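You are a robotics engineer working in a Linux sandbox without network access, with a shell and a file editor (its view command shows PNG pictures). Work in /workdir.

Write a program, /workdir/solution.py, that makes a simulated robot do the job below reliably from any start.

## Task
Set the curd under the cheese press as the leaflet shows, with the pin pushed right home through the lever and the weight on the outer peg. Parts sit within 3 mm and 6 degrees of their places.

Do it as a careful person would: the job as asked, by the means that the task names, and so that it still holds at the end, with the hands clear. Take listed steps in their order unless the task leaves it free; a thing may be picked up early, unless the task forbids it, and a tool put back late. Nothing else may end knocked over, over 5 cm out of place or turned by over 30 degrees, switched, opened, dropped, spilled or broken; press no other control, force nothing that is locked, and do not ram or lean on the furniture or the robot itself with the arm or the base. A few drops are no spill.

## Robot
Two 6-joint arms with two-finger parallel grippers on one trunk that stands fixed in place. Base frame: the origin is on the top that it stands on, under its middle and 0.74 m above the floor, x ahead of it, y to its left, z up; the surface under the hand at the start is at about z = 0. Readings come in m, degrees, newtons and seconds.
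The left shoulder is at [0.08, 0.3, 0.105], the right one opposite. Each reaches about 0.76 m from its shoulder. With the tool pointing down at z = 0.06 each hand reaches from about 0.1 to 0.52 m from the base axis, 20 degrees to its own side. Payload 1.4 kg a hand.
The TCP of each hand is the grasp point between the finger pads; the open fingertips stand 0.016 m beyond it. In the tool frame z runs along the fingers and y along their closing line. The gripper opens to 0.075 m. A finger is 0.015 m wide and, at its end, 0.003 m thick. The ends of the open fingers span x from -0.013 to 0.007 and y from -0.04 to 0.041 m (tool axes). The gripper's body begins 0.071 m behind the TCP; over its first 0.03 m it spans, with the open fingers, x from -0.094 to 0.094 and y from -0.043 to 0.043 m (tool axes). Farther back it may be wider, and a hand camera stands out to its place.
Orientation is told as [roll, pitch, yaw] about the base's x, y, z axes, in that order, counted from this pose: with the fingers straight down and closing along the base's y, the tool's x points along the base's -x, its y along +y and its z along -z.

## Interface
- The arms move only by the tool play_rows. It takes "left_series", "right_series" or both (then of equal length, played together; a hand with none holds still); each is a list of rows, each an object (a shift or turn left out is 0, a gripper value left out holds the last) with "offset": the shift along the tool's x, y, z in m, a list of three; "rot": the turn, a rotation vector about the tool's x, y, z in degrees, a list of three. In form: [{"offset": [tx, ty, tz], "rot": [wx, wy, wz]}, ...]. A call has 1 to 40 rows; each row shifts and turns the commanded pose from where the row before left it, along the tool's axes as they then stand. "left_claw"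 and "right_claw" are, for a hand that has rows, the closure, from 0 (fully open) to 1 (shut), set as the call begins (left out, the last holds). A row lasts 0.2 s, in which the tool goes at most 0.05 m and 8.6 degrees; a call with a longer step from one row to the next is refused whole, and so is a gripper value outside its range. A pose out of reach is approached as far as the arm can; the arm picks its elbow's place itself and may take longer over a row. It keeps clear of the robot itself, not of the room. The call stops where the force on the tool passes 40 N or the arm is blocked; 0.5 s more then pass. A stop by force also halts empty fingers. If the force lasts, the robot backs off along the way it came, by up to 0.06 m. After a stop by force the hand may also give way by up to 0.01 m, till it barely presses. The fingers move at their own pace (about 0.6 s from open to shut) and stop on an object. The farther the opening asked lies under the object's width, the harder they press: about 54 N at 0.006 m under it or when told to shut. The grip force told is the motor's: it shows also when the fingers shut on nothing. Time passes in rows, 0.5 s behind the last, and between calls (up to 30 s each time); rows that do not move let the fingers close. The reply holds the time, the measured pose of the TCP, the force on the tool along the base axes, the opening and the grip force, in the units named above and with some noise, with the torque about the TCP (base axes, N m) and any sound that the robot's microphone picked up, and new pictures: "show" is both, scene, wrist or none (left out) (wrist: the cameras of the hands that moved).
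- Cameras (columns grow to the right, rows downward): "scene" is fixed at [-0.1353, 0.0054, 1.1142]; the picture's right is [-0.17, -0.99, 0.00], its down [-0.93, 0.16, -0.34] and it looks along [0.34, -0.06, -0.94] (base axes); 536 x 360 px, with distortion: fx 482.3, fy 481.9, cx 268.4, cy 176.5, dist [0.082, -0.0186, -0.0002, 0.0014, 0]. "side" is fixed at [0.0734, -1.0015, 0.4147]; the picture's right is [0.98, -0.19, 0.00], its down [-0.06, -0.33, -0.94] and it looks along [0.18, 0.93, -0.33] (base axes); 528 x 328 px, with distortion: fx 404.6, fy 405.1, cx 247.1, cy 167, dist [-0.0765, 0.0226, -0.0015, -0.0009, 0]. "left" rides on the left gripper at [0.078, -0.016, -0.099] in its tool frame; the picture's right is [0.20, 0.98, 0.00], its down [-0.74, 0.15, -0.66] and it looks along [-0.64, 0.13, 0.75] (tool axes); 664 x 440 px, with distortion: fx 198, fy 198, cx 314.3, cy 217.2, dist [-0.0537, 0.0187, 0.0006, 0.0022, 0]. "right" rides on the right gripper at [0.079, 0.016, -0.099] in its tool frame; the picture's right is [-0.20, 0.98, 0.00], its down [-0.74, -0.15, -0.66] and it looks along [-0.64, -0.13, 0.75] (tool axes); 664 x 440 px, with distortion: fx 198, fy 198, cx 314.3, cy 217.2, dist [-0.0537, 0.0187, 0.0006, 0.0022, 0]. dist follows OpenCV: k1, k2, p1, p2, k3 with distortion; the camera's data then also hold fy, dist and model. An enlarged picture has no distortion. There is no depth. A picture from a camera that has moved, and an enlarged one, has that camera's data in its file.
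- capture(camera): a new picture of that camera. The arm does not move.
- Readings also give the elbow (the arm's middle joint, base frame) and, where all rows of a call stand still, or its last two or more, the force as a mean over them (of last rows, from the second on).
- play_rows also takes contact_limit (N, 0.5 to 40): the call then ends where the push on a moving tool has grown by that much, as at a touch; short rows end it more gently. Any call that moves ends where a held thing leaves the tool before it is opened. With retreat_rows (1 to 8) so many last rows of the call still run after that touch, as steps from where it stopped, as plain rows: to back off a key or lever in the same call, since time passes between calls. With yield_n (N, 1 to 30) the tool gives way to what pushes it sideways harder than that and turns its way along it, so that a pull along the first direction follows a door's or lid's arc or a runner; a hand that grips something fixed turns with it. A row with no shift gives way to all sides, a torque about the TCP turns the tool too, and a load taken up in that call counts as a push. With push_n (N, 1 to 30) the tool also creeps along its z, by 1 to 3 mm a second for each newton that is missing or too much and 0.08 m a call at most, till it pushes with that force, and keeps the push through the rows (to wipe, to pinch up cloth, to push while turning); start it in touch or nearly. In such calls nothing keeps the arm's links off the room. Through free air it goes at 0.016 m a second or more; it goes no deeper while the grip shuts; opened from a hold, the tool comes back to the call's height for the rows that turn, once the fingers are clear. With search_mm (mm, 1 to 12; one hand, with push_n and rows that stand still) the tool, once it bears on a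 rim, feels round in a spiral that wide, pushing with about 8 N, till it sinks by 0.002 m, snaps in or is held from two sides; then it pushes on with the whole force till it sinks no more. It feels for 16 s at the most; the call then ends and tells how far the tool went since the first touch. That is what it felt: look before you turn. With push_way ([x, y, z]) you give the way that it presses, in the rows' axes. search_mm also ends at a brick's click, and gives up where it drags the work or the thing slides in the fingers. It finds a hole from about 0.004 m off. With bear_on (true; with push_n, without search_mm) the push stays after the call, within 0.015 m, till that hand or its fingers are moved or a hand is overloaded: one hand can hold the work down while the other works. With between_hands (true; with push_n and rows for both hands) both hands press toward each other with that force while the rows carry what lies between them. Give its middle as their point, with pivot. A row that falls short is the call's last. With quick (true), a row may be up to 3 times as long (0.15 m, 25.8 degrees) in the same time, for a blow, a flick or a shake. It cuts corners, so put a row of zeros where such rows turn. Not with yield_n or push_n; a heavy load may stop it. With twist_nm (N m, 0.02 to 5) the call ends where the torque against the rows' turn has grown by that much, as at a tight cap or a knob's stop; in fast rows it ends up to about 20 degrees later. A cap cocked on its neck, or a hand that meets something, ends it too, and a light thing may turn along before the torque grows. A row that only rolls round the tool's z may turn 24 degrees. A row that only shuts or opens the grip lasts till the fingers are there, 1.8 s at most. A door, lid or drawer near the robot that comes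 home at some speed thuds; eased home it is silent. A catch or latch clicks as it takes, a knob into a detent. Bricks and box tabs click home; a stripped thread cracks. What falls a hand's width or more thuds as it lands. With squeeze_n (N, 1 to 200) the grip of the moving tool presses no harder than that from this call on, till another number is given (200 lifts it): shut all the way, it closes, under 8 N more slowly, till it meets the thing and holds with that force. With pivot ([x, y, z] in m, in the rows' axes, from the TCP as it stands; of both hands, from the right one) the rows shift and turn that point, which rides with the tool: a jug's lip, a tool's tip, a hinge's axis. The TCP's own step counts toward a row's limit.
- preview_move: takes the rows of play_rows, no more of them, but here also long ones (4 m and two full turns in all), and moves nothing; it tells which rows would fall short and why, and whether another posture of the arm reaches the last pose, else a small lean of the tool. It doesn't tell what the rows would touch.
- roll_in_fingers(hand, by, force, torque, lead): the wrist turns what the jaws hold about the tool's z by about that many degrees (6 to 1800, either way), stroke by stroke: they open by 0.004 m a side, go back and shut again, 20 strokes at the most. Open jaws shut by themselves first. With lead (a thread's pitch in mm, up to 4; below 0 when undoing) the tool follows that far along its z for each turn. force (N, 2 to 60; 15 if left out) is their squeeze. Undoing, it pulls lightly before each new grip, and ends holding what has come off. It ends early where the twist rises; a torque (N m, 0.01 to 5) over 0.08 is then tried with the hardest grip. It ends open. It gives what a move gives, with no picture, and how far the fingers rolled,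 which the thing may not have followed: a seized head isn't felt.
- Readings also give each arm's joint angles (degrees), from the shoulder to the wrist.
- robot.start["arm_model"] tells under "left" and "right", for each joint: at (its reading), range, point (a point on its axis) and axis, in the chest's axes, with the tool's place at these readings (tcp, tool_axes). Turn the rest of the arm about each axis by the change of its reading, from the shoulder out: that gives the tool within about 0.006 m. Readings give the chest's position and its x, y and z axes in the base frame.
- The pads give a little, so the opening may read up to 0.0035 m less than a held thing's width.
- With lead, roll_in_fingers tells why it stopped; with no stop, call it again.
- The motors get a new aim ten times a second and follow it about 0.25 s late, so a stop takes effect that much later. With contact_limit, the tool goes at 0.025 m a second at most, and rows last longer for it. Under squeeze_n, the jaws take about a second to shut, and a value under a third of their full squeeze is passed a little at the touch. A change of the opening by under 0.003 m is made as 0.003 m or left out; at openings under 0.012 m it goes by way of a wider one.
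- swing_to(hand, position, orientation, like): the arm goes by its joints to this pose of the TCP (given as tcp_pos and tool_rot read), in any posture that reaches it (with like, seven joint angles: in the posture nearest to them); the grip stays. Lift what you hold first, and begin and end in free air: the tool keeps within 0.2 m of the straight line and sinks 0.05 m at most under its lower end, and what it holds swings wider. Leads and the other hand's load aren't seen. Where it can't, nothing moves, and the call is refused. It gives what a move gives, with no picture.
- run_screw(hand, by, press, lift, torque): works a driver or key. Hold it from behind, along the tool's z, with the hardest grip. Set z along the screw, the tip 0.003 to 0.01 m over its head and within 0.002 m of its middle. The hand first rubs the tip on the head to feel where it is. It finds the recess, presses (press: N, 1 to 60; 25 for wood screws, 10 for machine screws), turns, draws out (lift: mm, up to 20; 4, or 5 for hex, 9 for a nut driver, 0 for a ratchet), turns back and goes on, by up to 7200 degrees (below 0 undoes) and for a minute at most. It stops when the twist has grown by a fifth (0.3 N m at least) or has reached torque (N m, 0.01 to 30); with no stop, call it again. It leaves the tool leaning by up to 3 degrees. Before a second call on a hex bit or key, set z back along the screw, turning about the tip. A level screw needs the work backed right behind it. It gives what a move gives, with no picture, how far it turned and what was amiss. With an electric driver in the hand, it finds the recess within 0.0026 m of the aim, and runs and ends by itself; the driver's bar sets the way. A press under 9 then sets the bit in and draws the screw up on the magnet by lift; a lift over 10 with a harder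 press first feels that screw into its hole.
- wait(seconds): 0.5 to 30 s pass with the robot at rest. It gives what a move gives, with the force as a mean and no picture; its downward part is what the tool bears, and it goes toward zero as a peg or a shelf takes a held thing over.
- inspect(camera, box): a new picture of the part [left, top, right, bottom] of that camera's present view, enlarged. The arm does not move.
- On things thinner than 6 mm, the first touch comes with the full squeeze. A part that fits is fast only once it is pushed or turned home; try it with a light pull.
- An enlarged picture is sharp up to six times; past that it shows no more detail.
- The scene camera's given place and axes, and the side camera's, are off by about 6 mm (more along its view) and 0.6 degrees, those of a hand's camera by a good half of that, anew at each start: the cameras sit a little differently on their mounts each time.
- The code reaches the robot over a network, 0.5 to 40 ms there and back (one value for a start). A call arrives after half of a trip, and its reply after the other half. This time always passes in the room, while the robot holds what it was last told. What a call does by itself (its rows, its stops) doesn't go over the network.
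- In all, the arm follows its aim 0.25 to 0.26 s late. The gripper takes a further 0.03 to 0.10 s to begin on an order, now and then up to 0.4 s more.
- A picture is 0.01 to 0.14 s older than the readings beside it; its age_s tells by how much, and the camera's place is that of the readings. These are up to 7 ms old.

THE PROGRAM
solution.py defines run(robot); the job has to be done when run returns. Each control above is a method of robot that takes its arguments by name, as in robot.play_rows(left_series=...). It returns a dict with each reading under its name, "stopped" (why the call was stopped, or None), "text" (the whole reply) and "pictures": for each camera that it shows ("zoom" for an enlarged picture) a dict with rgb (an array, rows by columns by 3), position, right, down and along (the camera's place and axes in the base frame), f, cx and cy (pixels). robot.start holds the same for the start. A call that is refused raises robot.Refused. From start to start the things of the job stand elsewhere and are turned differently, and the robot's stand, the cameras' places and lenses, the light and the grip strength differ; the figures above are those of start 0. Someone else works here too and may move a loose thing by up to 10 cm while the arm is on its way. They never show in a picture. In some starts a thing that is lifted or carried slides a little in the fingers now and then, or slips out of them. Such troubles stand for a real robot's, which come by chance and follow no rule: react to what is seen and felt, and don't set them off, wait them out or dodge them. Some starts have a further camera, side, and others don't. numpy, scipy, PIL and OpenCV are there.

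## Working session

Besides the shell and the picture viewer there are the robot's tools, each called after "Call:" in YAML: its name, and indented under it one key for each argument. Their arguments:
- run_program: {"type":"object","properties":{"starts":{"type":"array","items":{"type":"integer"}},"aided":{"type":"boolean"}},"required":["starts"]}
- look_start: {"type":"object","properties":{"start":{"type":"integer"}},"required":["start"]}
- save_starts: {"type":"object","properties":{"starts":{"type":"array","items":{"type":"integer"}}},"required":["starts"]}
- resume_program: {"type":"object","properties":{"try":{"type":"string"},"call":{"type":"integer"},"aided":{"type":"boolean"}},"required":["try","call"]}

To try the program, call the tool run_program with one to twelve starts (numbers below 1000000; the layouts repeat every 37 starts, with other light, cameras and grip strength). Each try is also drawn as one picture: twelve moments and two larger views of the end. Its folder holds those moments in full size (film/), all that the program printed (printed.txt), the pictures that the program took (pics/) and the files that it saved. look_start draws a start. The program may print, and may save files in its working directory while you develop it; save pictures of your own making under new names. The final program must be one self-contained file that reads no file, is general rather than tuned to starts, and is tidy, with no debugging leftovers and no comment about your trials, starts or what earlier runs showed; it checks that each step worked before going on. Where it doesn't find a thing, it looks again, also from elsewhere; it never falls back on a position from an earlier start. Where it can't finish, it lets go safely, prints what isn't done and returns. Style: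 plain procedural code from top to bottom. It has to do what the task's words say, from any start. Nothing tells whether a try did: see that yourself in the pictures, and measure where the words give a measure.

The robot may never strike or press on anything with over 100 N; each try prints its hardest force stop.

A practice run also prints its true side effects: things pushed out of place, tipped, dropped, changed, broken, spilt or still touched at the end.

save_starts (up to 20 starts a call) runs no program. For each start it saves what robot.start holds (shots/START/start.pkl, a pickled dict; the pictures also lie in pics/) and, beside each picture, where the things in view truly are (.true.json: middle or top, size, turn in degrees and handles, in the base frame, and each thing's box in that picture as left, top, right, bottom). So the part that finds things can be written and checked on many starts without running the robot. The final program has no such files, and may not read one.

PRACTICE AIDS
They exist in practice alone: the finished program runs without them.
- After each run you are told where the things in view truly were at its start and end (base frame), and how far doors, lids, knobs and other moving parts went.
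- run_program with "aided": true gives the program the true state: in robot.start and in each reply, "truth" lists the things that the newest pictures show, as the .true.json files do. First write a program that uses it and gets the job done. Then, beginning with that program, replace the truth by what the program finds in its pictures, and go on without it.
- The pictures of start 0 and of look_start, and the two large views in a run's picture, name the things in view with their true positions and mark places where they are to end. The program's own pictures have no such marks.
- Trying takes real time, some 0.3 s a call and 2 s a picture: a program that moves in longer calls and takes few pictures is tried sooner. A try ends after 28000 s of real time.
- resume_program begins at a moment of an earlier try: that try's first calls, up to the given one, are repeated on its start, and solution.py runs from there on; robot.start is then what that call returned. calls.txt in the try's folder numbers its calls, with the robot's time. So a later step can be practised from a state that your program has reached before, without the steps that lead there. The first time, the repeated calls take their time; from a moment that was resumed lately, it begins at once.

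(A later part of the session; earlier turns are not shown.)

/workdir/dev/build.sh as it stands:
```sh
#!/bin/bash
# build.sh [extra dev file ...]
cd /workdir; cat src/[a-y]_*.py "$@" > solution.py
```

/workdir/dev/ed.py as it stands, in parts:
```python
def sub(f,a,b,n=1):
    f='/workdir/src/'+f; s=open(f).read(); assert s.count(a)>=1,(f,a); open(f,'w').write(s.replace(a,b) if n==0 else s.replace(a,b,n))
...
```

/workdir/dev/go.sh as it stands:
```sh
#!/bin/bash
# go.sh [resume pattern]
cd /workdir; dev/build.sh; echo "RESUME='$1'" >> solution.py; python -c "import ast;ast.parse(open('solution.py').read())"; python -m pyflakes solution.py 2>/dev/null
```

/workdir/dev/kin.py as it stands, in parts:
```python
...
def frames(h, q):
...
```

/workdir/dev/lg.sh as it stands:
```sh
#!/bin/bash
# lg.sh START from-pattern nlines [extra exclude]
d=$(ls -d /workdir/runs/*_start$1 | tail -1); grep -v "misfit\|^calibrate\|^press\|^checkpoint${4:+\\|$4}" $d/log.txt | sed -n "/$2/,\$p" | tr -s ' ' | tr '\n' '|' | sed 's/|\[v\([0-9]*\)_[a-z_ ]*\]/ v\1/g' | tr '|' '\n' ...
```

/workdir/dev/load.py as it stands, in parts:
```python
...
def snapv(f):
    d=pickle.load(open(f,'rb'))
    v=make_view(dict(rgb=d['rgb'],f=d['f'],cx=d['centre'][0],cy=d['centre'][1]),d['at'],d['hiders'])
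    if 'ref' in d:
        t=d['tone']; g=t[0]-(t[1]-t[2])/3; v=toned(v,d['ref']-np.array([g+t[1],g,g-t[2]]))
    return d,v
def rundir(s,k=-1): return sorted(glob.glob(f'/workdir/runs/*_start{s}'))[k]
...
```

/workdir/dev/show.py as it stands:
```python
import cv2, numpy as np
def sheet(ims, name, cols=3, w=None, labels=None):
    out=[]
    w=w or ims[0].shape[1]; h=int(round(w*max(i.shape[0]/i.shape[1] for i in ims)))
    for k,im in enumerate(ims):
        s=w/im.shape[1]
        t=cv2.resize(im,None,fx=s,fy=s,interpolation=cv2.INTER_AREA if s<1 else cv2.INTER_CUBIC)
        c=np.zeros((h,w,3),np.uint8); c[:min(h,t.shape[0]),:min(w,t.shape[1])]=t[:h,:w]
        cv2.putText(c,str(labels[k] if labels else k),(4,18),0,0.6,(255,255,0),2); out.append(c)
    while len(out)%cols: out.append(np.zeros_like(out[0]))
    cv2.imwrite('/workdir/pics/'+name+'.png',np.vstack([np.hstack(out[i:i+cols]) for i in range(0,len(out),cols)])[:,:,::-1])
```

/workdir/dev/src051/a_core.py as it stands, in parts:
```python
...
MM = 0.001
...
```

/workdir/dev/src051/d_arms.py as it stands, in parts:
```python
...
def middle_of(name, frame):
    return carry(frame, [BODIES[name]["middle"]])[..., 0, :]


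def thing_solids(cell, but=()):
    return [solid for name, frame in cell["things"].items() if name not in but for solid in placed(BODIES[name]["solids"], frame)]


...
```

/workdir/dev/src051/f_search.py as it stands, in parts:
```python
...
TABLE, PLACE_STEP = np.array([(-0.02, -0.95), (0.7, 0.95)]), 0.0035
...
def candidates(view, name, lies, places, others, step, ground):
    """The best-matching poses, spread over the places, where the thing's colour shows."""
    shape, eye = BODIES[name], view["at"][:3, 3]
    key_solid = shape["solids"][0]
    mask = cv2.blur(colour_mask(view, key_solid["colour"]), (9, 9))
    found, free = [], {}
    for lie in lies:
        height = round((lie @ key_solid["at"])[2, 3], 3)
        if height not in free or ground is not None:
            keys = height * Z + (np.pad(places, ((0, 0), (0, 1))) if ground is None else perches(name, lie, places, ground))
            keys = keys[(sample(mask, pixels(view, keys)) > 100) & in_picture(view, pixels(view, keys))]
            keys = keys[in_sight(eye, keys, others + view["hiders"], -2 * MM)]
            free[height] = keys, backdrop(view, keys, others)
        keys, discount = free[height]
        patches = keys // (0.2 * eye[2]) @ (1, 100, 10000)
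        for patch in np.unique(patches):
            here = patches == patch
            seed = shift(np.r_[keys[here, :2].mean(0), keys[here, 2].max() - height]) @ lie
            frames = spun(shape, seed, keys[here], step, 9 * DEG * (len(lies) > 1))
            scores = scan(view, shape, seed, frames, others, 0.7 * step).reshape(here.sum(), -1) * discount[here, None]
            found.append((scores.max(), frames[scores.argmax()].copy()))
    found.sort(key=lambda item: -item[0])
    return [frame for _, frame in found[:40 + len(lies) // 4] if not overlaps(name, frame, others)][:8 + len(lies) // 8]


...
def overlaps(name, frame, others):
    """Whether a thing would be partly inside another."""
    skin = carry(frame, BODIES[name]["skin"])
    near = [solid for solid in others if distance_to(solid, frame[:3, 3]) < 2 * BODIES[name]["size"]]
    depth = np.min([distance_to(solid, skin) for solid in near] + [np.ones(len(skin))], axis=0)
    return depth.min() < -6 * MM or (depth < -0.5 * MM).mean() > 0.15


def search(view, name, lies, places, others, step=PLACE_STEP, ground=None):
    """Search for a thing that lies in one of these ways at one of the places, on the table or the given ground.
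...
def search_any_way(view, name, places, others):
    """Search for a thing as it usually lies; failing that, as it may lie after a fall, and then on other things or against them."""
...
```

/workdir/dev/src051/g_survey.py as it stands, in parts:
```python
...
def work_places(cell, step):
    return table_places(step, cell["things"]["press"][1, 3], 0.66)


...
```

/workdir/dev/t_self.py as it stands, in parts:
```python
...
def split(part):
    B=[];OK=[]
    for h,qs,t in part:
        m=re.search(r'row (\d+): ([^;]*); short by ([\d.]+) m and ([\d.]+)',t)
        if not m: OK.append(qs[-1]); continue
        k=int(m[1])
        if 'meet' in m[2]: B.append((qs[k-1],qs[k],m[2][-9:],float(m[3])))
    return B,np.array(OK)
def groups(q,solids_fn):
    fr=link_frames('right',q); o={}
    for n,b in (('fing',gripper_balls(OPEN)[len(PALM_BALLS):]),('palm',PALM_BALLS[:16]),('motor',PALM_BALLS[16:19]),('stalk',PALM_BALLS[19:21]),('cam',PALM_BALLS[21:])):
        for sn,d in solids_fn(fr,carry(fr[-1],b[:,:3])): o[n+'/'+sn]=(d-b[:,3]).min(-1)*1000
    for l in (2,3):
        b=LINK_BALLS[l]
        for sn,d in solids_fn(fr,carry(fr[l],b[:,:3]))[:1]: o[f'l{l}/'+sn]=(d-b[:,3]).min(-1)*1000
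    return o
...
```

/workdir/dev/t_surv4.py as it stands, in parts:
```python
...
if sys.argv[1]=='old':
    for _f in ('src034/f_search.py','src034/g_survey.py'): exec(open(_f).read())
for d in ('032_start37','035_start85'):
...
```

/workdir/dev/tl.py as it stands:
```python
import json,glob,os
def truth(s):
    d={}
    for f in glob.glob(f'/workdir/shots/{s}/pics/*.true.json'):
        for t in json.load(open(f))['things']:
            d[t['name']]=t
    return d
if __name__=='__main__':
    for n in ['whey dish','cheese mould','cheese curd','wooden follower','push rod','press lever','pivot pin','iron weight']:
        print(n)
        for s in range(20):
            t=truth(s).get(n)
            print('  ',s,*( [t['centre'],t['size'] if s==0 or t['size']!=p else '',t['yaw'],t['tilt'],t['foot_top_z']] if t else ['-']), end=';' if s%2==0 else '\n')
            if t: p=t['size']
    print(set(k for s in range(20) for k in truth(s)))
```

```bash
cd /workdir/dev; export OMP_NUM_THREADS=1 OPENBLAS_NUM_THREADS=1; cat t_surv2.py; python - <<'E'
from ed import *
sub('f_search.py','''            found.append((scores.max(), frames[scores.argmax()].copy()))
''','''            for _ in range(3 if len(lies) == 1 else 1):
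                found.append((scores.max(), frames[scores.argmax()].copy()))
                scores[np.linalg.norm(keys[here] - keys[here][scores.max(1).argmax()], axis=1) < 0.015] = -1
''')
sub('f_search.py','''    return [frame for _, frame in found[:40 + len(lies) // 4] if not overlaps(name, frame, others)][:8 + len(lies) // 8]''',
'''    clear = [frame for score, frame in found[:40 + len(lies) // 4] if score > -1 and not overlaps(name, frame, others)]
    return clear[:16 if len(lies) == 1 else 8 + len(lies) // 8]''')
E
cat > t_rod3.py <<'E'
from load import *
import re
say=lambda *a:None
for d in sorted(glob.glob('/workdir/runs/0[45][0-9]_start*'))[int(sys.argv[1])::2]:
    try:
        log=open(d+'/log.txt').read()
        m=re.search(r'TRUE push rod \[(-?\d+), (-?\d+), (-?\d+)\] (\d+)',log)
        f=sorted(glob.glob(d+'/v001_survey.pkl'))[0]
        p=np.array([int(x) for x in m.groups()[:3]])*MM
    except Exception: continue
    dd,v=snapv(f); th=dd['things']
    others=thing_solids(dd,['rod']); t=time.time()
    w,fr=search_any_way(v,'rod',work_places(dd,PLACE_STEP),others)
    old=middle_of('rod',th['rod']) if 'rod' in th else np.zeros(3)
    print(d[-12:],round(w,2),'err',round(np.linalg.norm(middle_of('rod',fr)-p)*1000),'old',round(np.linalg.norm(old-p)*1000),round(time.time()-t,1),flush=True)
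E
(python t_rod3.py 0 > r0.txt &  python t_rod3.py 1 > r1.txt; wait); cat r0.txt r1.txt | sort | awk '{printf "%s | ", $0} NR%3==0{print ""}'
```

```text
from load import *
for d in sys.argv[1:]:
    f=sorted(glob.glob(f'/workdir/runs/{d}/v*_survey.pkl'))[0]; D,v=snapv(f)
    v['covered']=np.pad(cv2.erode((v['rgb'].max(2)>0).astype(np.uint8),np.ones((5,5)))[1:-1,1:-1],1)
    log=[]; say=lambda *a: log.append(a[1:])
    cell=dict(things={'press':D['things']['press']},empty={}); t0=time.time(); find_things(cell,v,SEARCH_ORDER)
    diff={n:(round(float(np.linalg.norm(middle_of(n,cell['things'][n])-middle_of(n,D['things'][n]))*1000)) if n in cell['things'] and n in D['things'] else (n in D['things'],n in cell['things'])) for n in SEARCH_ORDER}
    print(d,{n:x for n,x in diff.items() if x not in (0,1,(False,False))},{k:round(float(x),2) for k,x in cell['worth'].items() if FOUND<x<SURE},'%.0fs'%(time.time()-t0),flush=True)
050_start148 0.6 err 1 old 1 1.1 | 050_start151 0.68 err 2 old 2 1.2 | 050_start154 0.55 err 1 old 1 18.0 | 
050_start157 0.74 err 2 old 2 1.0 | 050_start160 0.77 err 2 old 2 1.0 | 050_start163 0.72 err 2 old 2 1.0 | 
050_start166 0.66 err 2 old 2 1.1 | 050_start169 0.53 err 1 old 1 15.9 | 050_start172 0.65 err 1 old 1 1.0 | 
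050_start175 0.54 err 1 old 1 17.9 | 050_start177 0.66 err 2 old 2 1.1 | 050_start179 0.63 err 2 old 2 1.0 | 
051_start149 0.67 err 2 old 2 1.1 | 051_start152 0.6 err 2 old 490 1.0 | 051_start155 0.63 err 1 old 1 0.9 | 
051_start158 0.53 err 2 old 2 14.4 | 051_start161 0.59 err 1 old 1 1.1 | 051_start164 0.61 err 1 old 1 1.3 | 
051_start167 0.55 err 2 old 300 16.8 | 051_start170 0.71 err 2 old 2 1.3 | 051_start173 0.55 err 1 old 1 17.6 | 
051_start174 0.52 err 1 old 1 17.9 | 051_start176 0.53 err 2 old 2 18.0 | 051_start178 0.72 err 2 old 2 1.2 | 
```

```bash
cd /workdir/dev; export OMP_NUM_THREADS=1 OPENBLAS_NUM_THREADS=1; (python t_surv2.py $(cd ../runs; ls -d 050_*) > r0.txt & python t_surv2.py $(cd ../runs; ls -d 051_*) > r1.txt; wait); cat r0.txt r1.txt; ./go.sh ''; tail -1 ../solution.py
```

```text
050_start148 {} {} 25s
050_start151 {} {} 28s
050_start154 {} {'rod': 0.55} 47s
050_start157 {} {} 24s
050_start160 {} {'lever rest': 0.48} 29s
050_start163 {} {} 18s
050_start166 {} {} 43s
050_start169 {} {'rod': 0.53} 34s
050_start172 {} {} 33s
050_start175 {'cheeses': 2} {'rod': 0.54} 39s
050_start177 {} {} 35s
050_start179 {} {} 45s
051_start149 {} {} 26s
051_start152 {'mould': 2, 'rod': 488} {} 29s
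051_start155 {'cheeses': 2, 'dish': 5} {'leaflet': 0.48} 41s
051_start158 {'leaflet': 3} {'rod': 0.53} 39s
051_start161 {} {} 26s
051_start164 {} {} 27s
051_start167 {'rod': 302} {'rod': 0.55} 41s
051_start170 {} {} 14s
051_start173 {} {'rod': 0.55} 46s
051_start174 {'cheeses': 2} {'cheeses': 0.51, 'rod': 0.52} 31s
051_start176 {} {'rod': 0.53} 47s
051_start178 {} {} 28s
RESUME=''
```

Call:
run_program:
  starts: [185,186,187,188,189,190,191,192,193,194,195,196]
  aided: true

```text
start 185: the program ran to its end; ended at 510 s after 414 calls; force stops 0; side effects: none; picture: runs/052_start185/film.png
truly, at the start (base frame, m): whey dish middle [0.366, 0.279, 0.011], turned 107.0 degrees; cheese mould middle [0.405, -0.037, 0.035], turned 160.0 degrees; cheese curd middle [0.247, 0.169, 0.031], turned 98.0 degrees; wooden follower middle [0.09, -0.454, 0.018], turned 125.0 degrees; push rod middle [0.137, -0.185, 0.022], turned -126.0 degrees; press lever middle [0.446, -0.326, 0.035], turned -69.0 degrees; pivot pin middle [0.318, -0.195, 0.01], turned -40.0 degrees; iron weight middle [0.284, -0.349, 0.023], turned -163.0 degrees; lever rest middle [0.447, -0.328, 0.007], turned -69.0 degrees; pin rest middle [0.3, -0.275, 0.014], turned -90.0 degrees; rod rest middle [0.205, -0.365, 0.01], turned -90.0 degrees; curd slate middle [0.208, 0.183, 0.004], turned -63.0 degrees; ripening cheese middle [0.6, -0.415, 0.034], turned -90.0 degrees; leaflet middle [0.589, 0.1, 0.133], turned -85.0 degrees; ripening cheese middle [0.6, -0.49, 0.034], turned -90.0 degrees; ripening slats middle [0.6, -0.49, 0.007], turned -90.0 degrees
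truly, at the end (base frame, m): whey dish middle [0.249, -0.035, 0.031], turned 60.0 degrees; cheese mould middle [0.249, -0.034, 0.059], turned -155.0 degrees; cheese curd middle [0.249, -0.035, 0.048], turned 143.0 degrees; wooden follower middle [0.249, -0.034, 0.09], turned -26.0 degrees; push rod middle [0.25, -0.034, 0.116], turned 174.0 degrees; press lever middle [0.25, -0.053, 0.158], turned -90.0 degrees; pivot pin middle [0.242, 0.055, 0.15], turned -90.0 degrees; iron weight middle [0.25, -0.156, 0.182], turned -88.0 degrees
The curd is under the press.

start 186: the program ran to its end; ended at 557 s after 446 calls; force stops 0; side effects: none; picture: runs/052_start186/film.png
truly, at the start (base frame, m): whey dish middle [0.131, 0.133, 0.011], turned 6.0 degrees; cheese mould middle [0.154, -0.115, 0.035], turned -61.0 degrees; cheese curd middle [0.209, 0.368, 0.029], turned -110.0 degrees; wooden follower middle [0.158, -0.308, 0.018], turned 152.0 degrees; push rod middle [0.172, -0.003, 0.022], turned 17.0 degrees; press lever middle [0.461, -0.301, 0.035], turned -83.0 degrees; pivot pin middle [0.327, -0.314, 0.01], turned -24.0 degrees; iron weight middle [0.359, -0.448, 0.023], turned 143.0 degrees; lever rest middle [0.461, -0.304, 0.007], turned -83.0 degrees; pin rest middle [0.35, -0.225, 0.014], turned -90.0 degrees; rod rest middle [0.255, -0.315, 0.01], turned -90.0 degrees; curd slate middle [0.262, 0.363, 0.004], turned -90.0 degrees; ripening cheese middle [0.65, -0.365, 0.034], turned -90.0 degrees; ripening cheese middle [0.65, -0.44, 0.034], turned -90.0 degrees; ripening slats middle [0.65, -0.44, 0.007], turned -90.0 degrees; leaflet middle [0.612, 0.062, 0.133], turned -87.0 degrees
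truly, at the end (base frame, m): whey dish middle [0.299, 0.015, 0.031], turned 5.0 degrees; cheese mould middle [0.299, 0.016, 0.059], turned -96.0 degrees; cheese curd middle [0.298, 0.017, 0.048], turned 94.0 degrees; wooden follower middle [0.3, 0.015, 0.09], turned 165.0 degrees; push rod middle [0.3, 0.015, 0.116], turned -12.0 degrees; press lever middle [0.301, -0.003, 0.158], turned -90.0 degrees; pivot pin middle [0.292, 0.105, 0.15], turned -90.0 degrees; iron weight middle [0.301, -0.107, 0.182], turned -143.0 degrees
Trouble: stopped in row 6 (left hand): the held thing left the tool; the commanded pose is now the measured one
The curd is under the press.

start 187: the program ran to its end; ended at 2167 s after 1686 calls; force stops 0; side effects: none; picture: runs/052_start187/film.png
truly, at the start (base frame, m): whey dish middle [0.396, 0.253, 0.011], turned 70.0 degrees; cheese mould middle [0.346, 0.131, 0.035], turned 158.0 degrees; cheese curd middle [0.092, 0.104, 0.024], turned -61.0 degrees; wooden follower middle [0.152, -0.141, 0.018], turned 131.0 degrees; push rod middle [0.155, -0.489, 0.022], turned -29.0 degrees; press lever middle [0.556, -0.384, 0.026], turned 1.0 degrees; pivot pin middle [0.299, -0.32, 0.01], turned 1.0 degrees; iron weight middle [0.337, -0.528, 0.023], turned -130.0 degrees; pin rest middle [0.35, -0.325, 0.014], turned -90.0 degrees; curd slate middle [0.275, 0.245, 0.004], turned -90.0 degrees; lever rest middle [0.479, -0.417, 0.007], turned -84.0 degrees; rod rest middle [0.255, -0.415, 0.01], turned -90.0 degrees; leaflet middle [0.575, -0.065, 0.133], turned -101.0 degrees; ripening cheese middle [0.65, -0.465, 0.034], turned -90.0 degrees; ripening cheese middle [0.65, -0.54, 0.034], turned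 -90.0 degrees; ripening slats middle [0.65, -0.54, 0.007], turned -90.0 degrees
truly, at the end (base frame, m): whey dish middle [0.301, -0.084, 0.031], turned -67.0 degrees; cheese mould middle [0.301, -0.083, 0.059], turned -124.0 degrees; cheese curd middle [0.303, -0.083, 0.048], turned -123.0 degrees; wooden follower middle [0.302, -0.082, 0.09], turned 102.0 degrees; push rod middle [0.302, -0.083, 0.116], turned 47.0 degrees; press lever middle [0.302, -0.102, 0.158], turned -89.0 degrees; pivot pin middle [0.293, 0.005, 0.149], turned -88.0 degrees; iron weight middle [0.334, -0.396, 0.023], turned -150.0 degrees
Trouble: the rod is not where it was
Trouble: the rod is not where it was
Trouble: stopped in row 6 (right hand): the held thing left the tool; the commanded pose is now the measured one
Trouble: the lever is no longer in its place
Trouble: the lever is no longer in its place
Trouble: the weight does not go in
Trouble: the lever is no longer in its place
Trouble: the weight does not go in
Trouble: the weight does not go in
Trouble: the weight does not go in
Trouble: the weight does not go in
Trouble: the weight does not go in
Not done: weight

start 188: the program ran to its end; ended at 495 s after 407 calls; force stops 0; side effects: none; picture: runs/052_start188/film.png
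truly, at the start (base frame, m): whey dish middle [0.412, 0.277, 0.011], turned -5.0 degrees; cheese mould middle [0.465, 0.023, 0.035], turned -73.0 degrees; cheese curd middle [0.132, 0.15, 0.024], turned -3.0 degrees; wooden follower middle [0.168, 0.011, 0.018], turned 17.0 degrees; push rod middle [0.133, -0.08, 0.022], turned 125.0 degrees; press lever middle [0.473, -0.23, 0.033], turned 96.0 degrees; pivot pin middle [0.427, -0.357, 0.015], turned -121.0 degrees; iron weight middle [0.17, -0.244, 0.023], turned -17.0 degrees; lever rest middle [0.454, -0.287, 0.007], turned -84.0 degrees; pin rest middle [0.35, -0.175, 0.014], turned -90.0 degrees; rod rest middle [0.255, -0.265, 0.01], turned -90.0 degrees; curd slate middle [0.275, 0.395, 0.004], turned -90.0 degrees; ripening cheese middle [0.65, -0.315, 0.034], turned -90.0 degrees; ripening cheese middle [0.65, -0.39, 0.034], turned -90.0 degrees; leaflet middle [0.64, 0.135, 0.133], turned -86.0 degrees; ripening slats middle [0.65, -0.39, 0.007], turned -90.0 degrees
truly, at the end (base frame, m): whey dish middle [0.3, 0.066, 0.031], turned -55.0 degrees; cheese mould middle [0.3, 0.066, 0.059], turned -73.0 degrees; cheese curd middle [0.301, 0.065, 0.048], turned 26.0 degrees; wooden follower middle [0.3, 0.067, 0.09], turned 107.0 degrees; push rod middle [0.3, 0.066, 0.116], turned 155.0 degrees; press lever middle [0.301, 0.047, 0.158], turned -90.0 degrees; pivot pin middle [0.292, 0.155, 0.15], turned 91.0 degrees; iron weight middle [0.301, -0.057, 0.182], turned 57.0 degrees
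The curd is under the press.

start 189: the program ran to its end; ended at 524 s after 426 calls; force stops 0; side effects: none; picture: runs/052_start189/film.png
truly, at the start (base frame, m): whey dish middle [0.434, -0.104, 0.011], turned -94.0 degrees; cheese mould middle [0.384, 0.162, 0.035], turned -169.0 degrees; cheese curd middle [0.303, 0.336, 0.024], turned 34.0 degrees; wooden follower middle [0.333, -0.422, 0.018], turned -57.0 degrees; push rod middle [0.568, -0.278, 0.022], turned 160.0 degrees; press lever middle [0.45, -0.419, 0.035], turned -97.0 degrees; pivot pin middle [0.365, -0.261, 0.01], turned 57.0 degrees; iron weight middle [0.208, -0.301, 0.023], turned 106.0 degrees; pin rest middle [0.35, -0.325, 0.014], turned -90.0 degrees; lever rest middle [0.45, -0.421, 0.007], turned -97.0 degrees; curd slate middle [0.275, 0.245, 0.004], turned -90.0 degrees; rod rest middle [0.255, -0.415, 0.01], turned -90.0 degrees; ripening cheese middle [0.65, -0.465, 0.034], turned -90.0 degrees; ripening cheese middle [0.65, -0.54, 0.034], turned -90.0 degrees; leaflet middle [0.647, 0.026, 0.133], turned -89.0 degrees; ripening slats middle [0.65, -0.54, 0.007], turned -90.0 degrees
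truly, at the end (base frame, m): whey dish middle [0.299, -0.085, 0.031], turned -38.0 degrees; cheese mould middle [0.3, -0.084, 0.059], turned 146.0 degrees; cheese curd middle [0.298, -0.084, 0.048], turned -27.0 degrees; wooden follower middle [0.299, -0.084, 0.09], turned 48.0 degrees; push rod middle [0.298, -0.084, 0.116], turned -155.0 degrees; press lever middle [0.3, -0.103, 0.158], turned -90.0 degrees; pivot pin middle [0.292, 0.005, 0.15], turned -90.0 degrees; iron weight middle [0.3, -0.205, 0.182], turned 61.0 degrees
The curd is under the press.

start 190: the program ran to its end; ended at 486 s after 399 calls; force stops 0; side effects: none; picture: runs/052_start190/film.png
truly, at the start (base frame, m): whey dish middle [0.402, 0.128, 0.011], turned 104.0 degrees; cheese mould middle [0.186, 0.069, 0.035], turned -93.0 degrees; cheese curd middle [0.133, 0.153, 0.024], turned -67.0 degrees; wooden follower middle [0.135, -0.182, 0.018], turned -136.0 degrees; push rod middle [0.229, -0.497, 0.022], turned 118.0 degrees; press lever middle [0.448, -0.444, 0.035], turned -89.0 degrees; pivot pin middle [0.382, -0.164, 0.008], turned -14.0 degrees; iron weight middle [0.331, -0.412, 0.023], turned -163.0 degrees; pin rest middle [0.35, -0.325, 0.014], turned -90.0 degrees; curd slate middle [0.275, 0.245, 0.004], turned -90.0 degrees; lever rest middle [0.448, -0.446, 0.007], turned -89.0 degrees; rod rest middle [0.255, -0.415, 0.01], turned -90.0 degrees; leaflet middle [0.623, -0.107, 0.133], turned -81.0 degrees; ripening cheese middle [0.65, -0.465, 0.034], turned -90.0 degrees; ripening cheese middle [0.65, -0.54, 0.034], turned -90.0 degrees; ripening slats middle [0.65, -0.54, 0.007], turned -90.0 degrees
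truly, at the end (base frame, m): whey dish middle [0.3, -0.085, 0.031], turned 147.0 degrees; cheese mould middle [0.301, -0.085, 0.059], turned -94.0 degrees; cheese curd middle [0.299, -0.086, 0.048], turned -113.0 degrees; wooden follower middle [0.3, -0.086, 0.09], turned 178.0 degrees; push rod middle [0.3, -0.086, 0.116], turned -152.0 degrees; press lever middle [0.3, -0.103, 0.158], turned -90.0 degrees; pivot pin middle [0.292, 0.005, 0.15], turned -86.0 degrees; iron weight middle [0.3, -0.206, 0.183], turned -119.0 degrees
The curd is under the press.

start 191: the program ran to its end; ended at 542 s after 433 calls; force stops 0; side effects: none; picture: runs/052_start191/film.png
truly, at the start (base frame, m): whey dish middle [0.449, 0.037, 0.011], turned -89.0 degrees; cheese mould middle [0.13, 0.085, 0.035], turned 124.0 degrees; cheese curd middle [0.357, 0.29, 0.031], turned -113.0 degrees; wooden follower middle [0.128, -0.117, 0.018], turned 20.0 degrees; push rod middle [0.498, -0.229, 0.022], turned 50.0 degrees; press lever middle [0.426, -0.384, 0.035], turned -87.0 degrees; pivot pin middle [0.271, -0.228, 0.01], turned 117.0 degrees; iron weight middle [0.258, -0.461, 0.023], turned -45.0 degrees; curd slate middle [0.377, 0.308, 0.004], turned -119.0 degrees; pin rest middle [0.35, -0.275, 0.014], turned -90.0 degrees; lever rest middle [0.442, -0.398, 0.007], turned -83.0 degrees; rod rest middle [0.255, -0.365, 0.01], turned -90.0 degrees; ripening cheese middle [0.65, -0.415, 0.034], turned -90.0 degrees; ripening cheese middle [0.65, -0.49, 0.034], turned -90.0 degrees; ripening slats middle [0.65, -0.49, 0.007], turned -90.0 degrees; leaflet middle [0.643, 0.052, 0.133], turned -88.0 degrees
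truly, at the end (base frame, m): whey dish middle [0.301, -0.035, 0.031], turned -60.0 degrees; cheese mould middle [0.301, -0.035, 0.059], turned 109.0 degrees; cheese curd middle [0.3, -0.034, 0.048], turned -159.0 degrees; wooden follower middle [0.301, -0.035, 0.09], turned -26.0 degrees; push rod middle [0.301, -0.034, 0.116], turned 80.0 degrees; press lever middle [0.3, -0.053, 0.158], turned -90.0 degrees; pivot pin middle [0.292, 0.055, 0.15], turned -89.0 degrees; iron weight middle [0.3, -0.155, 0.182], turned 44.0 degrees
The curd is under the press.

start 192: the program ran to its end; ended at 591 s after 474 calls; force stops 0; side effects: none; picture: runs/052_start192/film.png
truly, at the start (base frame, m): whey dish middle [0.317, 0.12, 0.011], turned 165.0 degrees; cheese mould middle [0.147, -0.109, 0.035], turned -109.0 degrees; cheese curd middle [0.283, 0.307, 0.028], turned -4.0 degrees; wooden follower middle [0.262, -0.285, 0.018], turned -95.0 degrees; push rod middle [0.15, -0.243, 0.022], turned -91.0 degrees; press lever middle [0.544, -0.438, 0.021], turned -76.0 degrees; pivot pin middle [0.336, -0.377, 0.01], turned -83.0 degrees; iron weight middle [0.258, -0.499, 0.023], turned 30.0 degrees; pin rest middle [0.35, -0.325, 0.014], turned -90.0 degrees; curd slate middle [0.337, 0.283, 0.004], turned -101.0 degrees; lever rest middle [0.445, -0.4, 0.007], turned -90.0 degrees; rod rest middle [0.255, -0.415, 0.01], turned -90.0 degrees; leaflet middle [0.514, 0.059, 0.133], turned -88.0 degrees; ripening cheese middle [0.65, -0.465, 0.034], turned -90.0 degrees; ripening cheese middle [0.65, -0.54, 0.034], turned -90.0 degrees; ripening slats middle [0.65, -0.54, 0.007], turned -90.0 degrees
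truly, at the end (base frame, m): whey dish middle [0.3, -0.085, 0.031], turned -121.0 degrees; cheese mould middle [0.3, -0.085, 0.059], turned -139.0 degrees; cheese curd middle [0.301, -0.085, 0.048], turned -46.0 degrees; wooden follower middle [0.3, -0.085, 0.09], turned -91.0 degrees; press lever middle [0.3, -0.103, 0.158], turned -90.0 degrees; pivot pin middle [0.292, 0.005, 0.15], turned -90.0 degrees; iron weight middle [0.3, -0.205, 0.182], turned 104.0 degrees
Trouble: stopped in row 1 (right hand): the held thing left the tool; the commanded pose is now the measured one
The curd is under the press.

start 193: the program ran to its end; ended at 537 s after 435 calls; force stops 0; side effects: none; picture: runs/052_start193/film.png
truly, at the start (base frame, m): whey dish middle [0.425, 0.091, 0.011], turned 168.0 degrees; cheese mould middle [0.361, 0.232, 0.035], turned 133.0 degrees; cheese curd middle [0.252, 0.223, 0.024], turned 126.0 degrees; wooden follower middle [0.314, -0.404, 0.018], turned -28.0 degrees; push rod middle [0.416, -0.127, 0.022], turned -67.0 degrees; press lever middle [0.445, -0.297, 0.035], turned -90.0 degrees; pivot pin middle [0.289, -0.217, 0.01], turned 177.0 degrees; iron weight middle [0.328, -0.315, 0.023], turned -113.0 degrees; lever rest middle [0.445, -0.3, 0.007], turned -90.0 degrees; curd slate middle [0.275, 0.345, 0.004], turned -90.0 degrees; rod rest middle [0.255, -0.315, 0.01], turned -90.0 degrees; pin rest middle [0.247, -0.223, 0.014], turned -99.0 degrees; ripening cheese middle [0.65, -0.365, 0.034], turned -90.0 degrees; ripening cheese middle [0.65, -0.44, 0.034], turned -90.0 degrees; ripening slats middle [0.65, -0.44, 0.007], turned -90.0 degrees; leaflet middle [0.63, 0.08, 0.133],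 turned -87.0 degrees
truly, at the end (base frame, m): whey dish middle [0.301, 0.016, 0.031], turned 110.0 degrees; cheese mould middle [0.3, 0.016, 0.059], turned -122.0 degrees; cheese curd middle [0.302, 0.015, 0.048], turned 141.0 degrees; wooden follower middle [0.3, 0.016, 0.09], turned 70.0 degrees; push rod middle [0.299, 0.015, 0.116], turned -52.0 degrees; press lever middle [0.301, -0.003, 0.158], turned -90.0 degrees; pivot pin middle [0.292, 0.105, 0.15], turned -89.0 degrees; iron weight middle [0.301, -0.106, 0.182], turned -68.0 degrees
The curd is under the press.

start 194: the program ran to its end; ended at 494 s after 404 calls; force stops 0; side effects: none; picture: runs/052_start194/film.png
truly, at the start (base frame, m): whey dish middle [0.396, 0.17, 0.011], turned 93.0 degrees; cheese mould middle [0.184, 0.279, 0.035], turned -178.0 degrees; cheese curd middle [0.104, 0.079, 0.024], turned -152.0 degrees; wooden follower middle [0.03, -0.167, 0.018], turned -53.0 degrees; push rod middle [0.139, -0.096, 0.022], turned 160.0 degrees; press lever middle [0.442, -0.062, 0.021], turned -87.0 degrees; pivot pin middle [0.332, -0.103, 0.01], turned 147.0 degrees; iron weight middle [0.32, -0.293, 0.023], turned -57.0 degrees; lever rest middle [0.402, -0.179, 0.007], turned -92.0 degrees; pin rest middle [0.3, -0.175, 0.014], turned -90.0 degrees; ripening cheese middle [0.6, -0.315, 0.034], turned -90.0 degrees; rod rest middle [0.205, -0.265, 0.01], turned -90.0 degrees; curd slate middle [0.225, 0.395, 0.004], turned -90.0 degrees; ripening cheese middle [0.6, -0.39, 0.034], turned -90.0 degrees; ripening slats middle [0.6, -0.39, 0.007], turned -90.0 degrees; ripening cheese middle [0.6, -0.465, 0.034], turned -90.0 degrees
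truly, at the end (base frame, m): whey dish middle [0.251, 0.066, 0.031], turned -22.0 degrees; cheese mould middle [0.25, 0.066, 0.059], turned -87.0 degrees; cheese curd middle [0.251, 0.065, 0.048], turned 178.0 degrees; wooden follower middle [0.25, 0.065, 0.09], turned -173.0 degrees; push rod middle [0.25, 0.065, 0.116], turned 160.0 degrees; press lever middle [0.251, 0.047, 0.158], turned -90.0 degrees; pivot pin middle [0.242, 0.155, 0.15], turned -90.0 degrees; iron weight middle [0.251, -0.056, 0.182], turned 15.0 degrees
The curd is under the press.

start 195: the program ran to its end; ended at 487 s after 404 calls; force stops 0; side effects: none; picture: runs/052_start195/film.png
truly, at the start (base frame, m): whey dish middle [0.386, 0.235, 0.011], turned -48.0 degrees; cheese mould middle [0.201, 0.292, 0.035], turned 176.0 degrees; cheese curd middle [0.139, 0.162, 0.024], turned 64.0 degrees; wooden follower middle [0.274, -0.394, 0.018], turned 128.0 degrees; push rod middle [0.464, -0.233, 0.022], turned -162.0 degrees; press lever middle [0.389, -0.268, 0.035], turned -92.0 degrees; pivot pin middle [0.359, -0.056, 0.01], turned -31.0 degrees; iron weight middle [0.292, -0.246, 0.023], turned 28.0 degrees; lever rest middle [0.389, -0.271, 0.007], turned -92.0 degrees; pin rest middle [0.3, -0.175, 0.014], turned -90.0 degrees; ripening cheese middle [0.6, -0.315, 0.034], turned -90.0 degrees; rod rest middle [0.205, -0.265, 0.01], turned -90.0 degrees; curd slate middle [0.225, 0.395, 0.004], turned -90.0 degrees; ripening cheese middle [0.6, -0.39, 0.034], turned -90.0 degrees; ripening slats middle [0.6, -0.39, 0.007], turned -90.0 degrees; leaflet middle [0.575, 0.093, 0.133], turned -90.0 degrees
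truly, at the end (base frame, m): whey dish middle [0.25, 0.066, 0.031], turned -64.0 degrees; cheese mould middle [0.25, 0.065, 0.059], turned -84.0 degrees; cheese curd middle [0.25, 0.064, 0.048], turned 34.0 degrees; wooden follower middle [0.25, 0.065, 0.09], turned -140.0 degrees; push rod middle [0.25, 0.065, 0.116], turned -103.0 degrees; press lever middle [0.25, 0.047, 0.158], turned -90.0 degrees; pivot pin middle [0.242, 0.155, 0.15], turned -89.0 degrees; iron weight middle [0.25, -0.057, 0.182], turned 43.0 degrees
The curd is under the press.

start 196: the program ran to its end; ended at 514 s after 423 calls; force stops 0; side effects: none; picture: runs/052_start196/film.png
truly, at the start (base frame, m): whey dish middle [0.43, 0.085, 0.011], turned 9.0 degrees; cheese mould middle [0.162, 0.027, 0.035], turned 35.0 degrees; cheese curd middle [0.222, 0.285, 0.028], turned -64.0 degrees; wooden follower middle [0.434, -0.155, 0.018], turned -39.0 degrees; push rod middle [0.221, -0.348, 0.022], turned -127.0 degrees; press lever middle [0.476, -0.415, 0.035], turned -87.0 degrees; pivot pin middle [0.283, -0.252, 0.01], turned -93.0 degrees; iron weight middle [0.335, -0.438, 0.023], turned -47.0 degrees; pin rest middle [0.35, -0.325, 0.014], turned -90.0 degrees; lever rest middle [0.476, -0.417, 0.007], turned -87.0 degrees; curd slate middle [0.262, 0.24, 0.004], turned -109.0 degrees; rod rest middle [0.255, -0.415, 0.01], turned -90.0 degrees; ripening cheese middle [0.65, -0.465, 0.034], turned -90.0 degrees; leaflet middle [0.629, -0.034, 0.133], turned -90.0 degrees; ripening cheese middle [0.65, -0.54, 0.034], turned -90.0 degrees; ripening slats middle [0.65, -0.54, 0.007], turned -90.0 degrees
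truly, at the end (base frame, m): whey dish middle [0.299, -0.085, 0.031], turned -21.0 degrees; cheese mould middle [0.299, -0.085, 0.059], turned 34.0 degrees; cheese curd middle [0.3, -0.085, 0.048], turned -116.0 degrees; wooden follower middle [0.299, -0.085, 0.09], turned 22.0 degrees; push rod middle [0.299, -0.084, 0.116], turned -22.0 degrees; press lever middle [0.3, -0.103, 0.158], turned -90.0 degrees; pivot pin middle [0.292, 0.005, 0.15], turned -89.0 degrees; iron weight middle [0.3, -0.205, 0.182], turned -2.0 degrees
The curd is under the press.
```

```bash
cd /workdir/dev; ./lg.sh 187 "===== pin" 135 "ripening\|settle\|TRUE iron\|TRUE pivot"
```

```text
===== pin
choose pin [-inf 4.46] 5.96 right None
plan right 4.46 65 [-32. 11. 124. 55. -17. 63.] vetoes 0
look pin 0.74 [-2.8 -0.7 0.3 -0. 0. 6.5] [ 297.2 -321.6 10.3] v114
plan right 4.26 65 [-31. 13. 121. 57. -16. 57.] vetoes 0
look pin 0.8 [-0.2 0.9 -0.1 -0.1 -0. 0.2] [ 297. -320.7 10.2] v115
plan right 4.38 65 [-31. 13. 121. 57. -16. 57.] vetoes 0
feel [ 0.9 0.8 -0.8 0.3 -0.1 -0.5] [-0.9 -0.5 1.8]
TRUE pin rest [349, -325, 14] 0
closed pin 0.0187 [ 1. -0.1 -0.5 0.2 -0.1 -0.1] v116
grip pin 0.92 0.92 [ 0.5 0.2 -0.2 -0.2 0.2 0.5] 0.0187
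plan right 2.35 0 [ 62. -23. 136. 18. -1. -108.] vetoes 0 v117
grip pin 0.92 0.92 [-0. -0.1 0.3 0.2 0.6 -0.6] 0.0185 v118 v119
grip pin 0.91 0.91 [-0. 0.1 0. 0. -0.1 -0.1] 0.0185
feel [ 1.1 0.9 0.1 0.1 -0.3 -0.2] [-2. -0.8 -0.8] v120
grip pin 0.86 0.86 [ 0.1 0. -0.1 0. -0.2 -0. ] 0.0185
inside pin [1.1 0.9 0.5]
feel [ 0.9 0.2 0.2 0.2 -0.3 0.1] [-3.3 -2.9 -2.9] v121 v122
grip pin 0.74 0.84 [-0. -0. 0. 0. -0.1 -0. ] 0.0185
inside pin [0.9 0.4 0.5]
plan right 2.52 0 [ 70. -23. 139. 13. 16. -102.] vetoes 0 v123
push [-1.1 -6.7 10.5 0.3 -4.1 -4.2] [-13.7 -4.7 -1. ]
TRUE press lever [300, -103, 158] 0 v124
placed pin True 0.88 [-0.2 1.5 -0.6 1.7 -0.8 -0. ] v125
seated pin [0.6 1.5 1.8]
===== weight
choose weight [-inf 5.85] 7.35 right None
plan right 5.85 15 [-38. 6. 124. 20. 4. 7.] vetoes 0
look weight 0.95 [-3.6 -1.8 1.1 -0.4 0.3 0. ] [ 334.2 -531.3 23.2] v126
plan right 5.73 15 [-39. 6. 124. 20. 4. 6.] vetoes 0
look weight 0.91 [ 0.3 0.2 0. -0.4 0.2 -0. ] [ 334.6 -530.9 23.2] v127
plan right 5.82 15 [-39. 6. 124. 20. 4. 7.] vetoes 0
feel [ 1.3 0.1 -0.5 -0.2 -0.1 0.1] [-0.9 1.2 1.4]
closed weight 0.0447 [ 0.9 0.2 -0. 0. 0.2 -0. ] v128
grip weight 0.99 0.99 [-0.1 0.3 -0.4 0.4 -0.3 -0.2] 0.0447
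plan right 2.93 0 [ 23. -20. 109. 62. 4. 8.] vetoes 0
TEXT 544 play_rows ['stopped in row 6 (right hand): the held thing left the tool; the commanded pose is now the measured one']
TROUBLE stopped in row 6 (right hand): the held thing left the tool; the commanded pose is now the measured one  v129
placed pin True 0.98 [ 0.1 1.2 -0.1 1. -0.9 -0. ] v130
seated pin [0.1 1.2 1.4]
===== weight
survey {'leaflet': 0.85, 'cheeses': 0.03, 'dish': 0.93, 'curd': 0.86, 'lever': 0.67, 'follower': 0.87, 'pin': 0.59, 'slate': 0.9, 'weight': 0.83, 'mou
choose weight [-inf 4.86] 6.36 right None
plan right 4.86 9 [-31. 20. 104. 56. 1. 48.] vetoes 0
look weight 0.88 [-2.5 -1.2 1.6 0.4 0.1 -0.1] [ 342.9 -441.2 23.1] v132
plan right 4.77 9 [-32. 20. 104. 56. 0. 48.] vetoes 0
look weight 0.88 [ 0.1 -0.1 0.1 -0. 0. -0. ] [ 343. -441.3 23.2] v133
plan right 4.86 9 [-32. 20. 104. 56. 0. 48.] vetoes 0
feel [ 0.7 -0.9 0.8 -0.2 0. 0. ] [-3.8 1.4 -0.3]
closed weight 0.0441 [-0.2 -1.2 0.4 -0.1 0. -0.1] v134
grip weight 0.91 0.91 [ 1. 0.3 0.2 0. -0.2 -0.2] 0.0441
plan right 2.05 0 [-11. -57. 165. -18. -56. 1.] vetoes 0 v135
grip weight 0.96 0.96 [-0. -0. -0. -0. -0. -0.1] 0.0441 v136
 swung 0.8 0.79 [-0.3 -0.7 -0. 0.3 0.1 0. ]
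host lever 0.8 [-0.3 -0.7 -0. 0.3 0.1 0. ] v137 v138
grip weight 0.92 0.92 [ 0. 0. -0. 0. -0. -0.] 0.0441
TRUE push rod [301, -86, 116] 1
TRUE press lever [302, -103, 158] 2
feel [ -2.9 1.2 -11.2 0.6 3.4 -0.2] [-2.5 2.1 1.8]
TRUE cheese curd [302, -86, 48] 0
TRUE wooden follower [301, -86, 90] 0
feel [ -2.7 0.6 -10.4 0.7 3.2 0.2] [ 0.3 -0.4 1.8] v139
grip weight 0.96 0.96 [-0.3 -0.1 0.2 -0. -0.3 -0. ] 0.0441
inside weight [10.8 4.1 3.4]
TRUE cheese curd [301, -86, 48] 0
TRUE wooden follower [300, -86, 90] 0
TRUE push rod [300, -86, 116] 1
TRUE press lever [299, -103, 158] 2 v140
 swung 0.33 0.69 [-0.4 -0.7 0. 1.1 -0.1 -0.1]
host lever 0.69 [-0.4 -0.7 0. 1.1 -0.1 -0.1] v141 v142
grip weight 0.93 0.93 [ 0.2 0. -0.1 0. 0.2 -0. ] 0.0441
TRUE press lever [300, -103, 158] 1
TRUE press lever [300, -102, 158] 1
TRUE cheese curd [302, -86, 48] 0
TRUE wooden follower [301, -86, 90] 0
TRUE push rod [301, -86, 116] 1
TRUE press lever [302, -103, 158] 2
feel [ -3.3 0.4 -13.2 0.6 3.9 -0.1] [-3.1 0.3 3.7]
TRUE whey dish [301, -85, 31] 0
feel [ -2.9 0.6 -12. 0.7 3.6 0.1] [-2.3 -0.4 7.3] v143
grip weight 0.94 0.94 [-0.2 -0. 0.1 -0. -0.2 0. ] 0.0441
inside weight [12.4 4.3 3.7]
TRUE whey dish [300, -85, 31] 0
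TRUE cheese curd [301, -86, 48] 1
TRUE wooden follower [300, -86, 90] 1
TRUE push rod [300, -86, 116] 1
TRUE press lever [300, -103, 158] 2 v144
 swung 0.27 0.7 [-0.2 -1.1 -1.2 1.3 0.1 -0.3]
host lever 0.7 [-0.2 -1.1 -1.2 1.3 0.1 -0.3] v145 v146
grip weight 0.94 0.94 [ 0.2 0. -0.1 0. 0.1 -0. ] 0.0441
TRUE cheese curd [302, -86, 48] 0
TRUE press lever [301, -103, 158] 1
TRUE wooden follower [301, -86, 90] 0
TRUE push rod [301, -86, 116] 1
TRUE press lever [302, -103, 158] 1
TRUE whey dish [301, -85, 31] 0
TRUE cheese curd [302, -85, 48] 0
TRUE wooden follower [300, -86, 90] 0
TRUE push rod [300, -86, 116] 1
TRUE whey dish [300, -85, 31] 0
TRUE cheese curd [302, -86, 48] 0
TRUE press lever [301, -102, 158] 1
TRUE whey dish [301, -85, 31] 0
TRUE cheese curd [302, -85, 48] 0
TRUE wooden follower [301, -86, 90] 0
TRUE push rod [301, -86, 116] 1
TRUE press lever [303, -103, 158] 2
feel [ -1.7 0.4 -14.6 0.8 4.2 -0.1] [-1.4 -0.2 5. ]
TRUE press lever [304, -103, 158] 2
feel [ -2.7 0.9 -13.4 0.9 4.2 -0. ] [-1.6 0.6 7.7] v147
grip weight 0.92 0.92 [-0.2 -0. 0.1 -0. -0.2 -0. ] 0.0441
inside weight [13.7 4.3 4.4]
TRUE cheese mould [301, -85, 59] 0
TRUE wooden follower [300, -86, 90] 1
TRUE push rod [300, -86, 116] 1
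TRUE press lever [301, -103, 158] 1 v148
TRUE cheese mould [300, -85, 59] 0
 swung 0.3 0.56 [-0.1 -0.8 -1.3 1.8 0.1 0.6]
host lever 0.56 [-0.1 -0.8 -1.3 1.8 0.1 0.6] v149 v150
grip weight 0.91 0.91 [ 0.1 0. -0. 0. 0.1 -0. ] 0.0441
TRUE cheese curd [302, -86, 48] 0
TRUE press lever [300, -103, 158] 2
TRUE cheese curd [302, -85, 48] 0
TRUE press lever [301, -103, 158] 1
TRUE cheese curd [301, -85, 48] 0
TRUE press lever [300, -103, 158] 1
TRUE cheese curd [302, -85, 48] 0
TRUE wooden follower [301, -86, 90] 0
TRUE push rod [301, -86, 116] 1
TRUE press lever [303, -103, 158] 2
feel [ -2.7 -0.1 -15.6 1.1 4.3 -0.2] [-2.7 0. 7.6]
TRUE cheese mould [301, -85, 59] 0
TRUE wooden follower [301, -85, 90] 0
TRUE press lever [303, -103, 157] 2
feel [ -2.3 0.7 -13.5 1. 4.1 0. ] [ 1.3 0. 11.2]
```

```bash
cd /workdir/dev; export OMP_NUM_THREADS=1 OPENBLAS_NUM_THREADS=1; grep "TRUE iron" ../runs/052_start187/log.txt | head -14; python sn.py 187 3 450 126_ 128_ 132_ 133_ 134_ 138_; sed -n '/^BODIES/,/"mould"/p' ../src/b_shapes.py
```

```text
TRUE iron weight [337, -528, 23] 0
TRUE iron weight [337, -529, 23] 0
TRUE iron weight [333, -525, 55] 2
TRUE iron weight [345, -439, 23] 90
TRUE iron weight [345, -439, 22] 90
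TRUE iron weight [346, -441, 57] 90
TRUE iron weight [299, -205, 229] 176
TRUE iron weight [303, -204, 216] 179
TRUE iron weight [301, -204, 204] 179
TRUE iron weight [301, -204, 205] 179
TRUE iron weight [301, -206, 204] 179
TRUE iron weight [301, -206, 205] 179
TRUE iron weight [301, -205, 203] 179
TRUE iron weight [302, -205, 199] 176
BODIES = {
    "press": press_body(),
    "dish": body([turned_edges([(0, 0), (49.8, 0), (49.8, 19.2), (49.8, 21.8), (47.4, 21.8), (47.4, 19.4), (47.4, 3.7), (34.7, 3.7),
                                (34.7, 9.7), (32.5, 9.7), (30.8, 8), (30.8, 3.7), (0, 3.7)], 60, skip=(6, 9), soft=(3, 4))],
                 [tube(47.4, 0, 0, 3.7, "grey"), tube(49.8, 47.4, 0, 21.8), tube(34.7, 30.8, 3.7, 8, "grey"),
                  tube(34.7, 32.5, 8, 9.7, "grey")]),
    "mould": body([turned_edges([(27, 0), (30.1, 0), (30.1, 70), (28.6, 70), (27, 68.5), (27, 0), (30.1, 0)])],
```

View /workdir/pics/a.png

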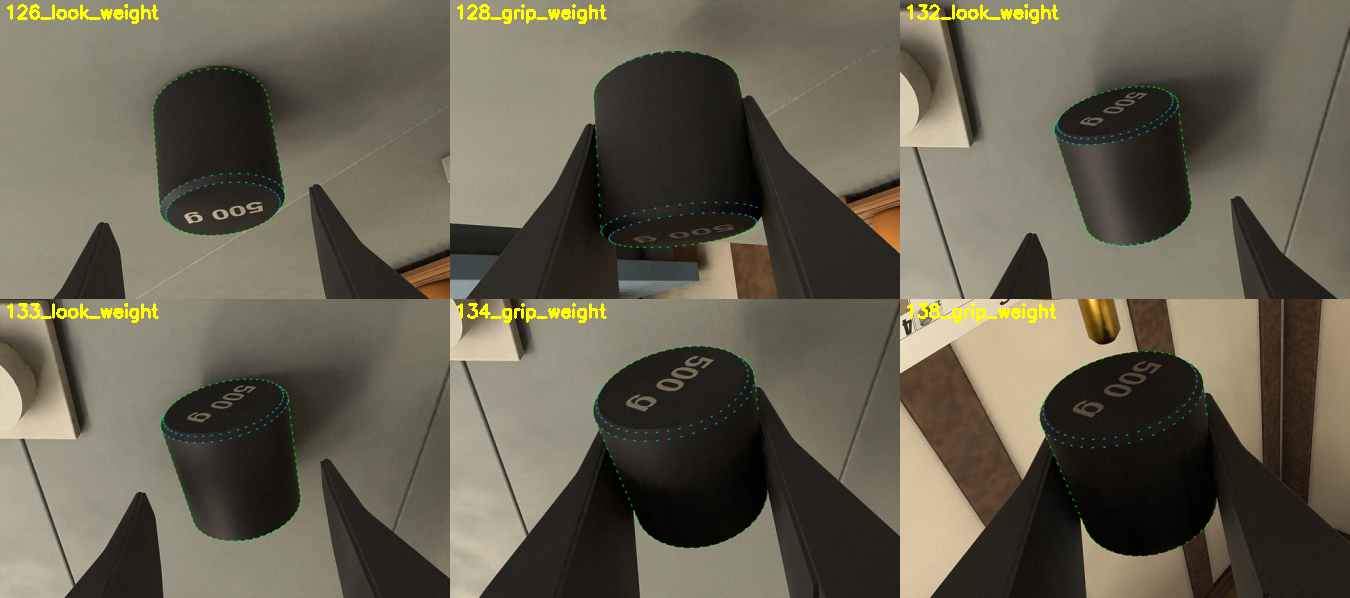

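```bash
cd /workdir/dev; export OMP_NUM_THREADS=1 OPENBLAS_NUM_THREADS=1; ls ../runs/052_start187 | grep "look_weight" | tr '\n' ' '; cat > t_end.py <<'E'
from load import *
d=rundir(187)
fs=sorted(glob.glob(d+'/v*look_weight.pkl'))[4:10]+sorted(glob.glob(d+'/v*_mould.pkl'))[:3]+sorted(glob.glob(rundir(188)+'/v*_mould.pkl'))[:3]
sheet([pickle.load(open(f,'rb'))['rgb'] for f in fs],'a',cols=3,w=480,labels=[f.split('/')[-1][1:-4] for f in fs])
E
python t_end.py
```

```text
v126_look_weight.pkl v127_look_weight.pkl v132_look_weight.pkl v133_look_weight.pkl v165_look_weight.pkl v166_look_weight.pkl v198_look_weight.pkl v199_look_weight.pkl v240_look_weight.pkl v241_look_weight.pkl v261_look_weight.pkl v262_look_weight.pkl v298_look_weight.pkl v299_look_weight.pkl v340_look_weight.pkl v341_look_weight.pkl v382_look_weight.pkl v383_look_weight.pkl v417_look_weight.pkl v418_look_weight.pkl 
```

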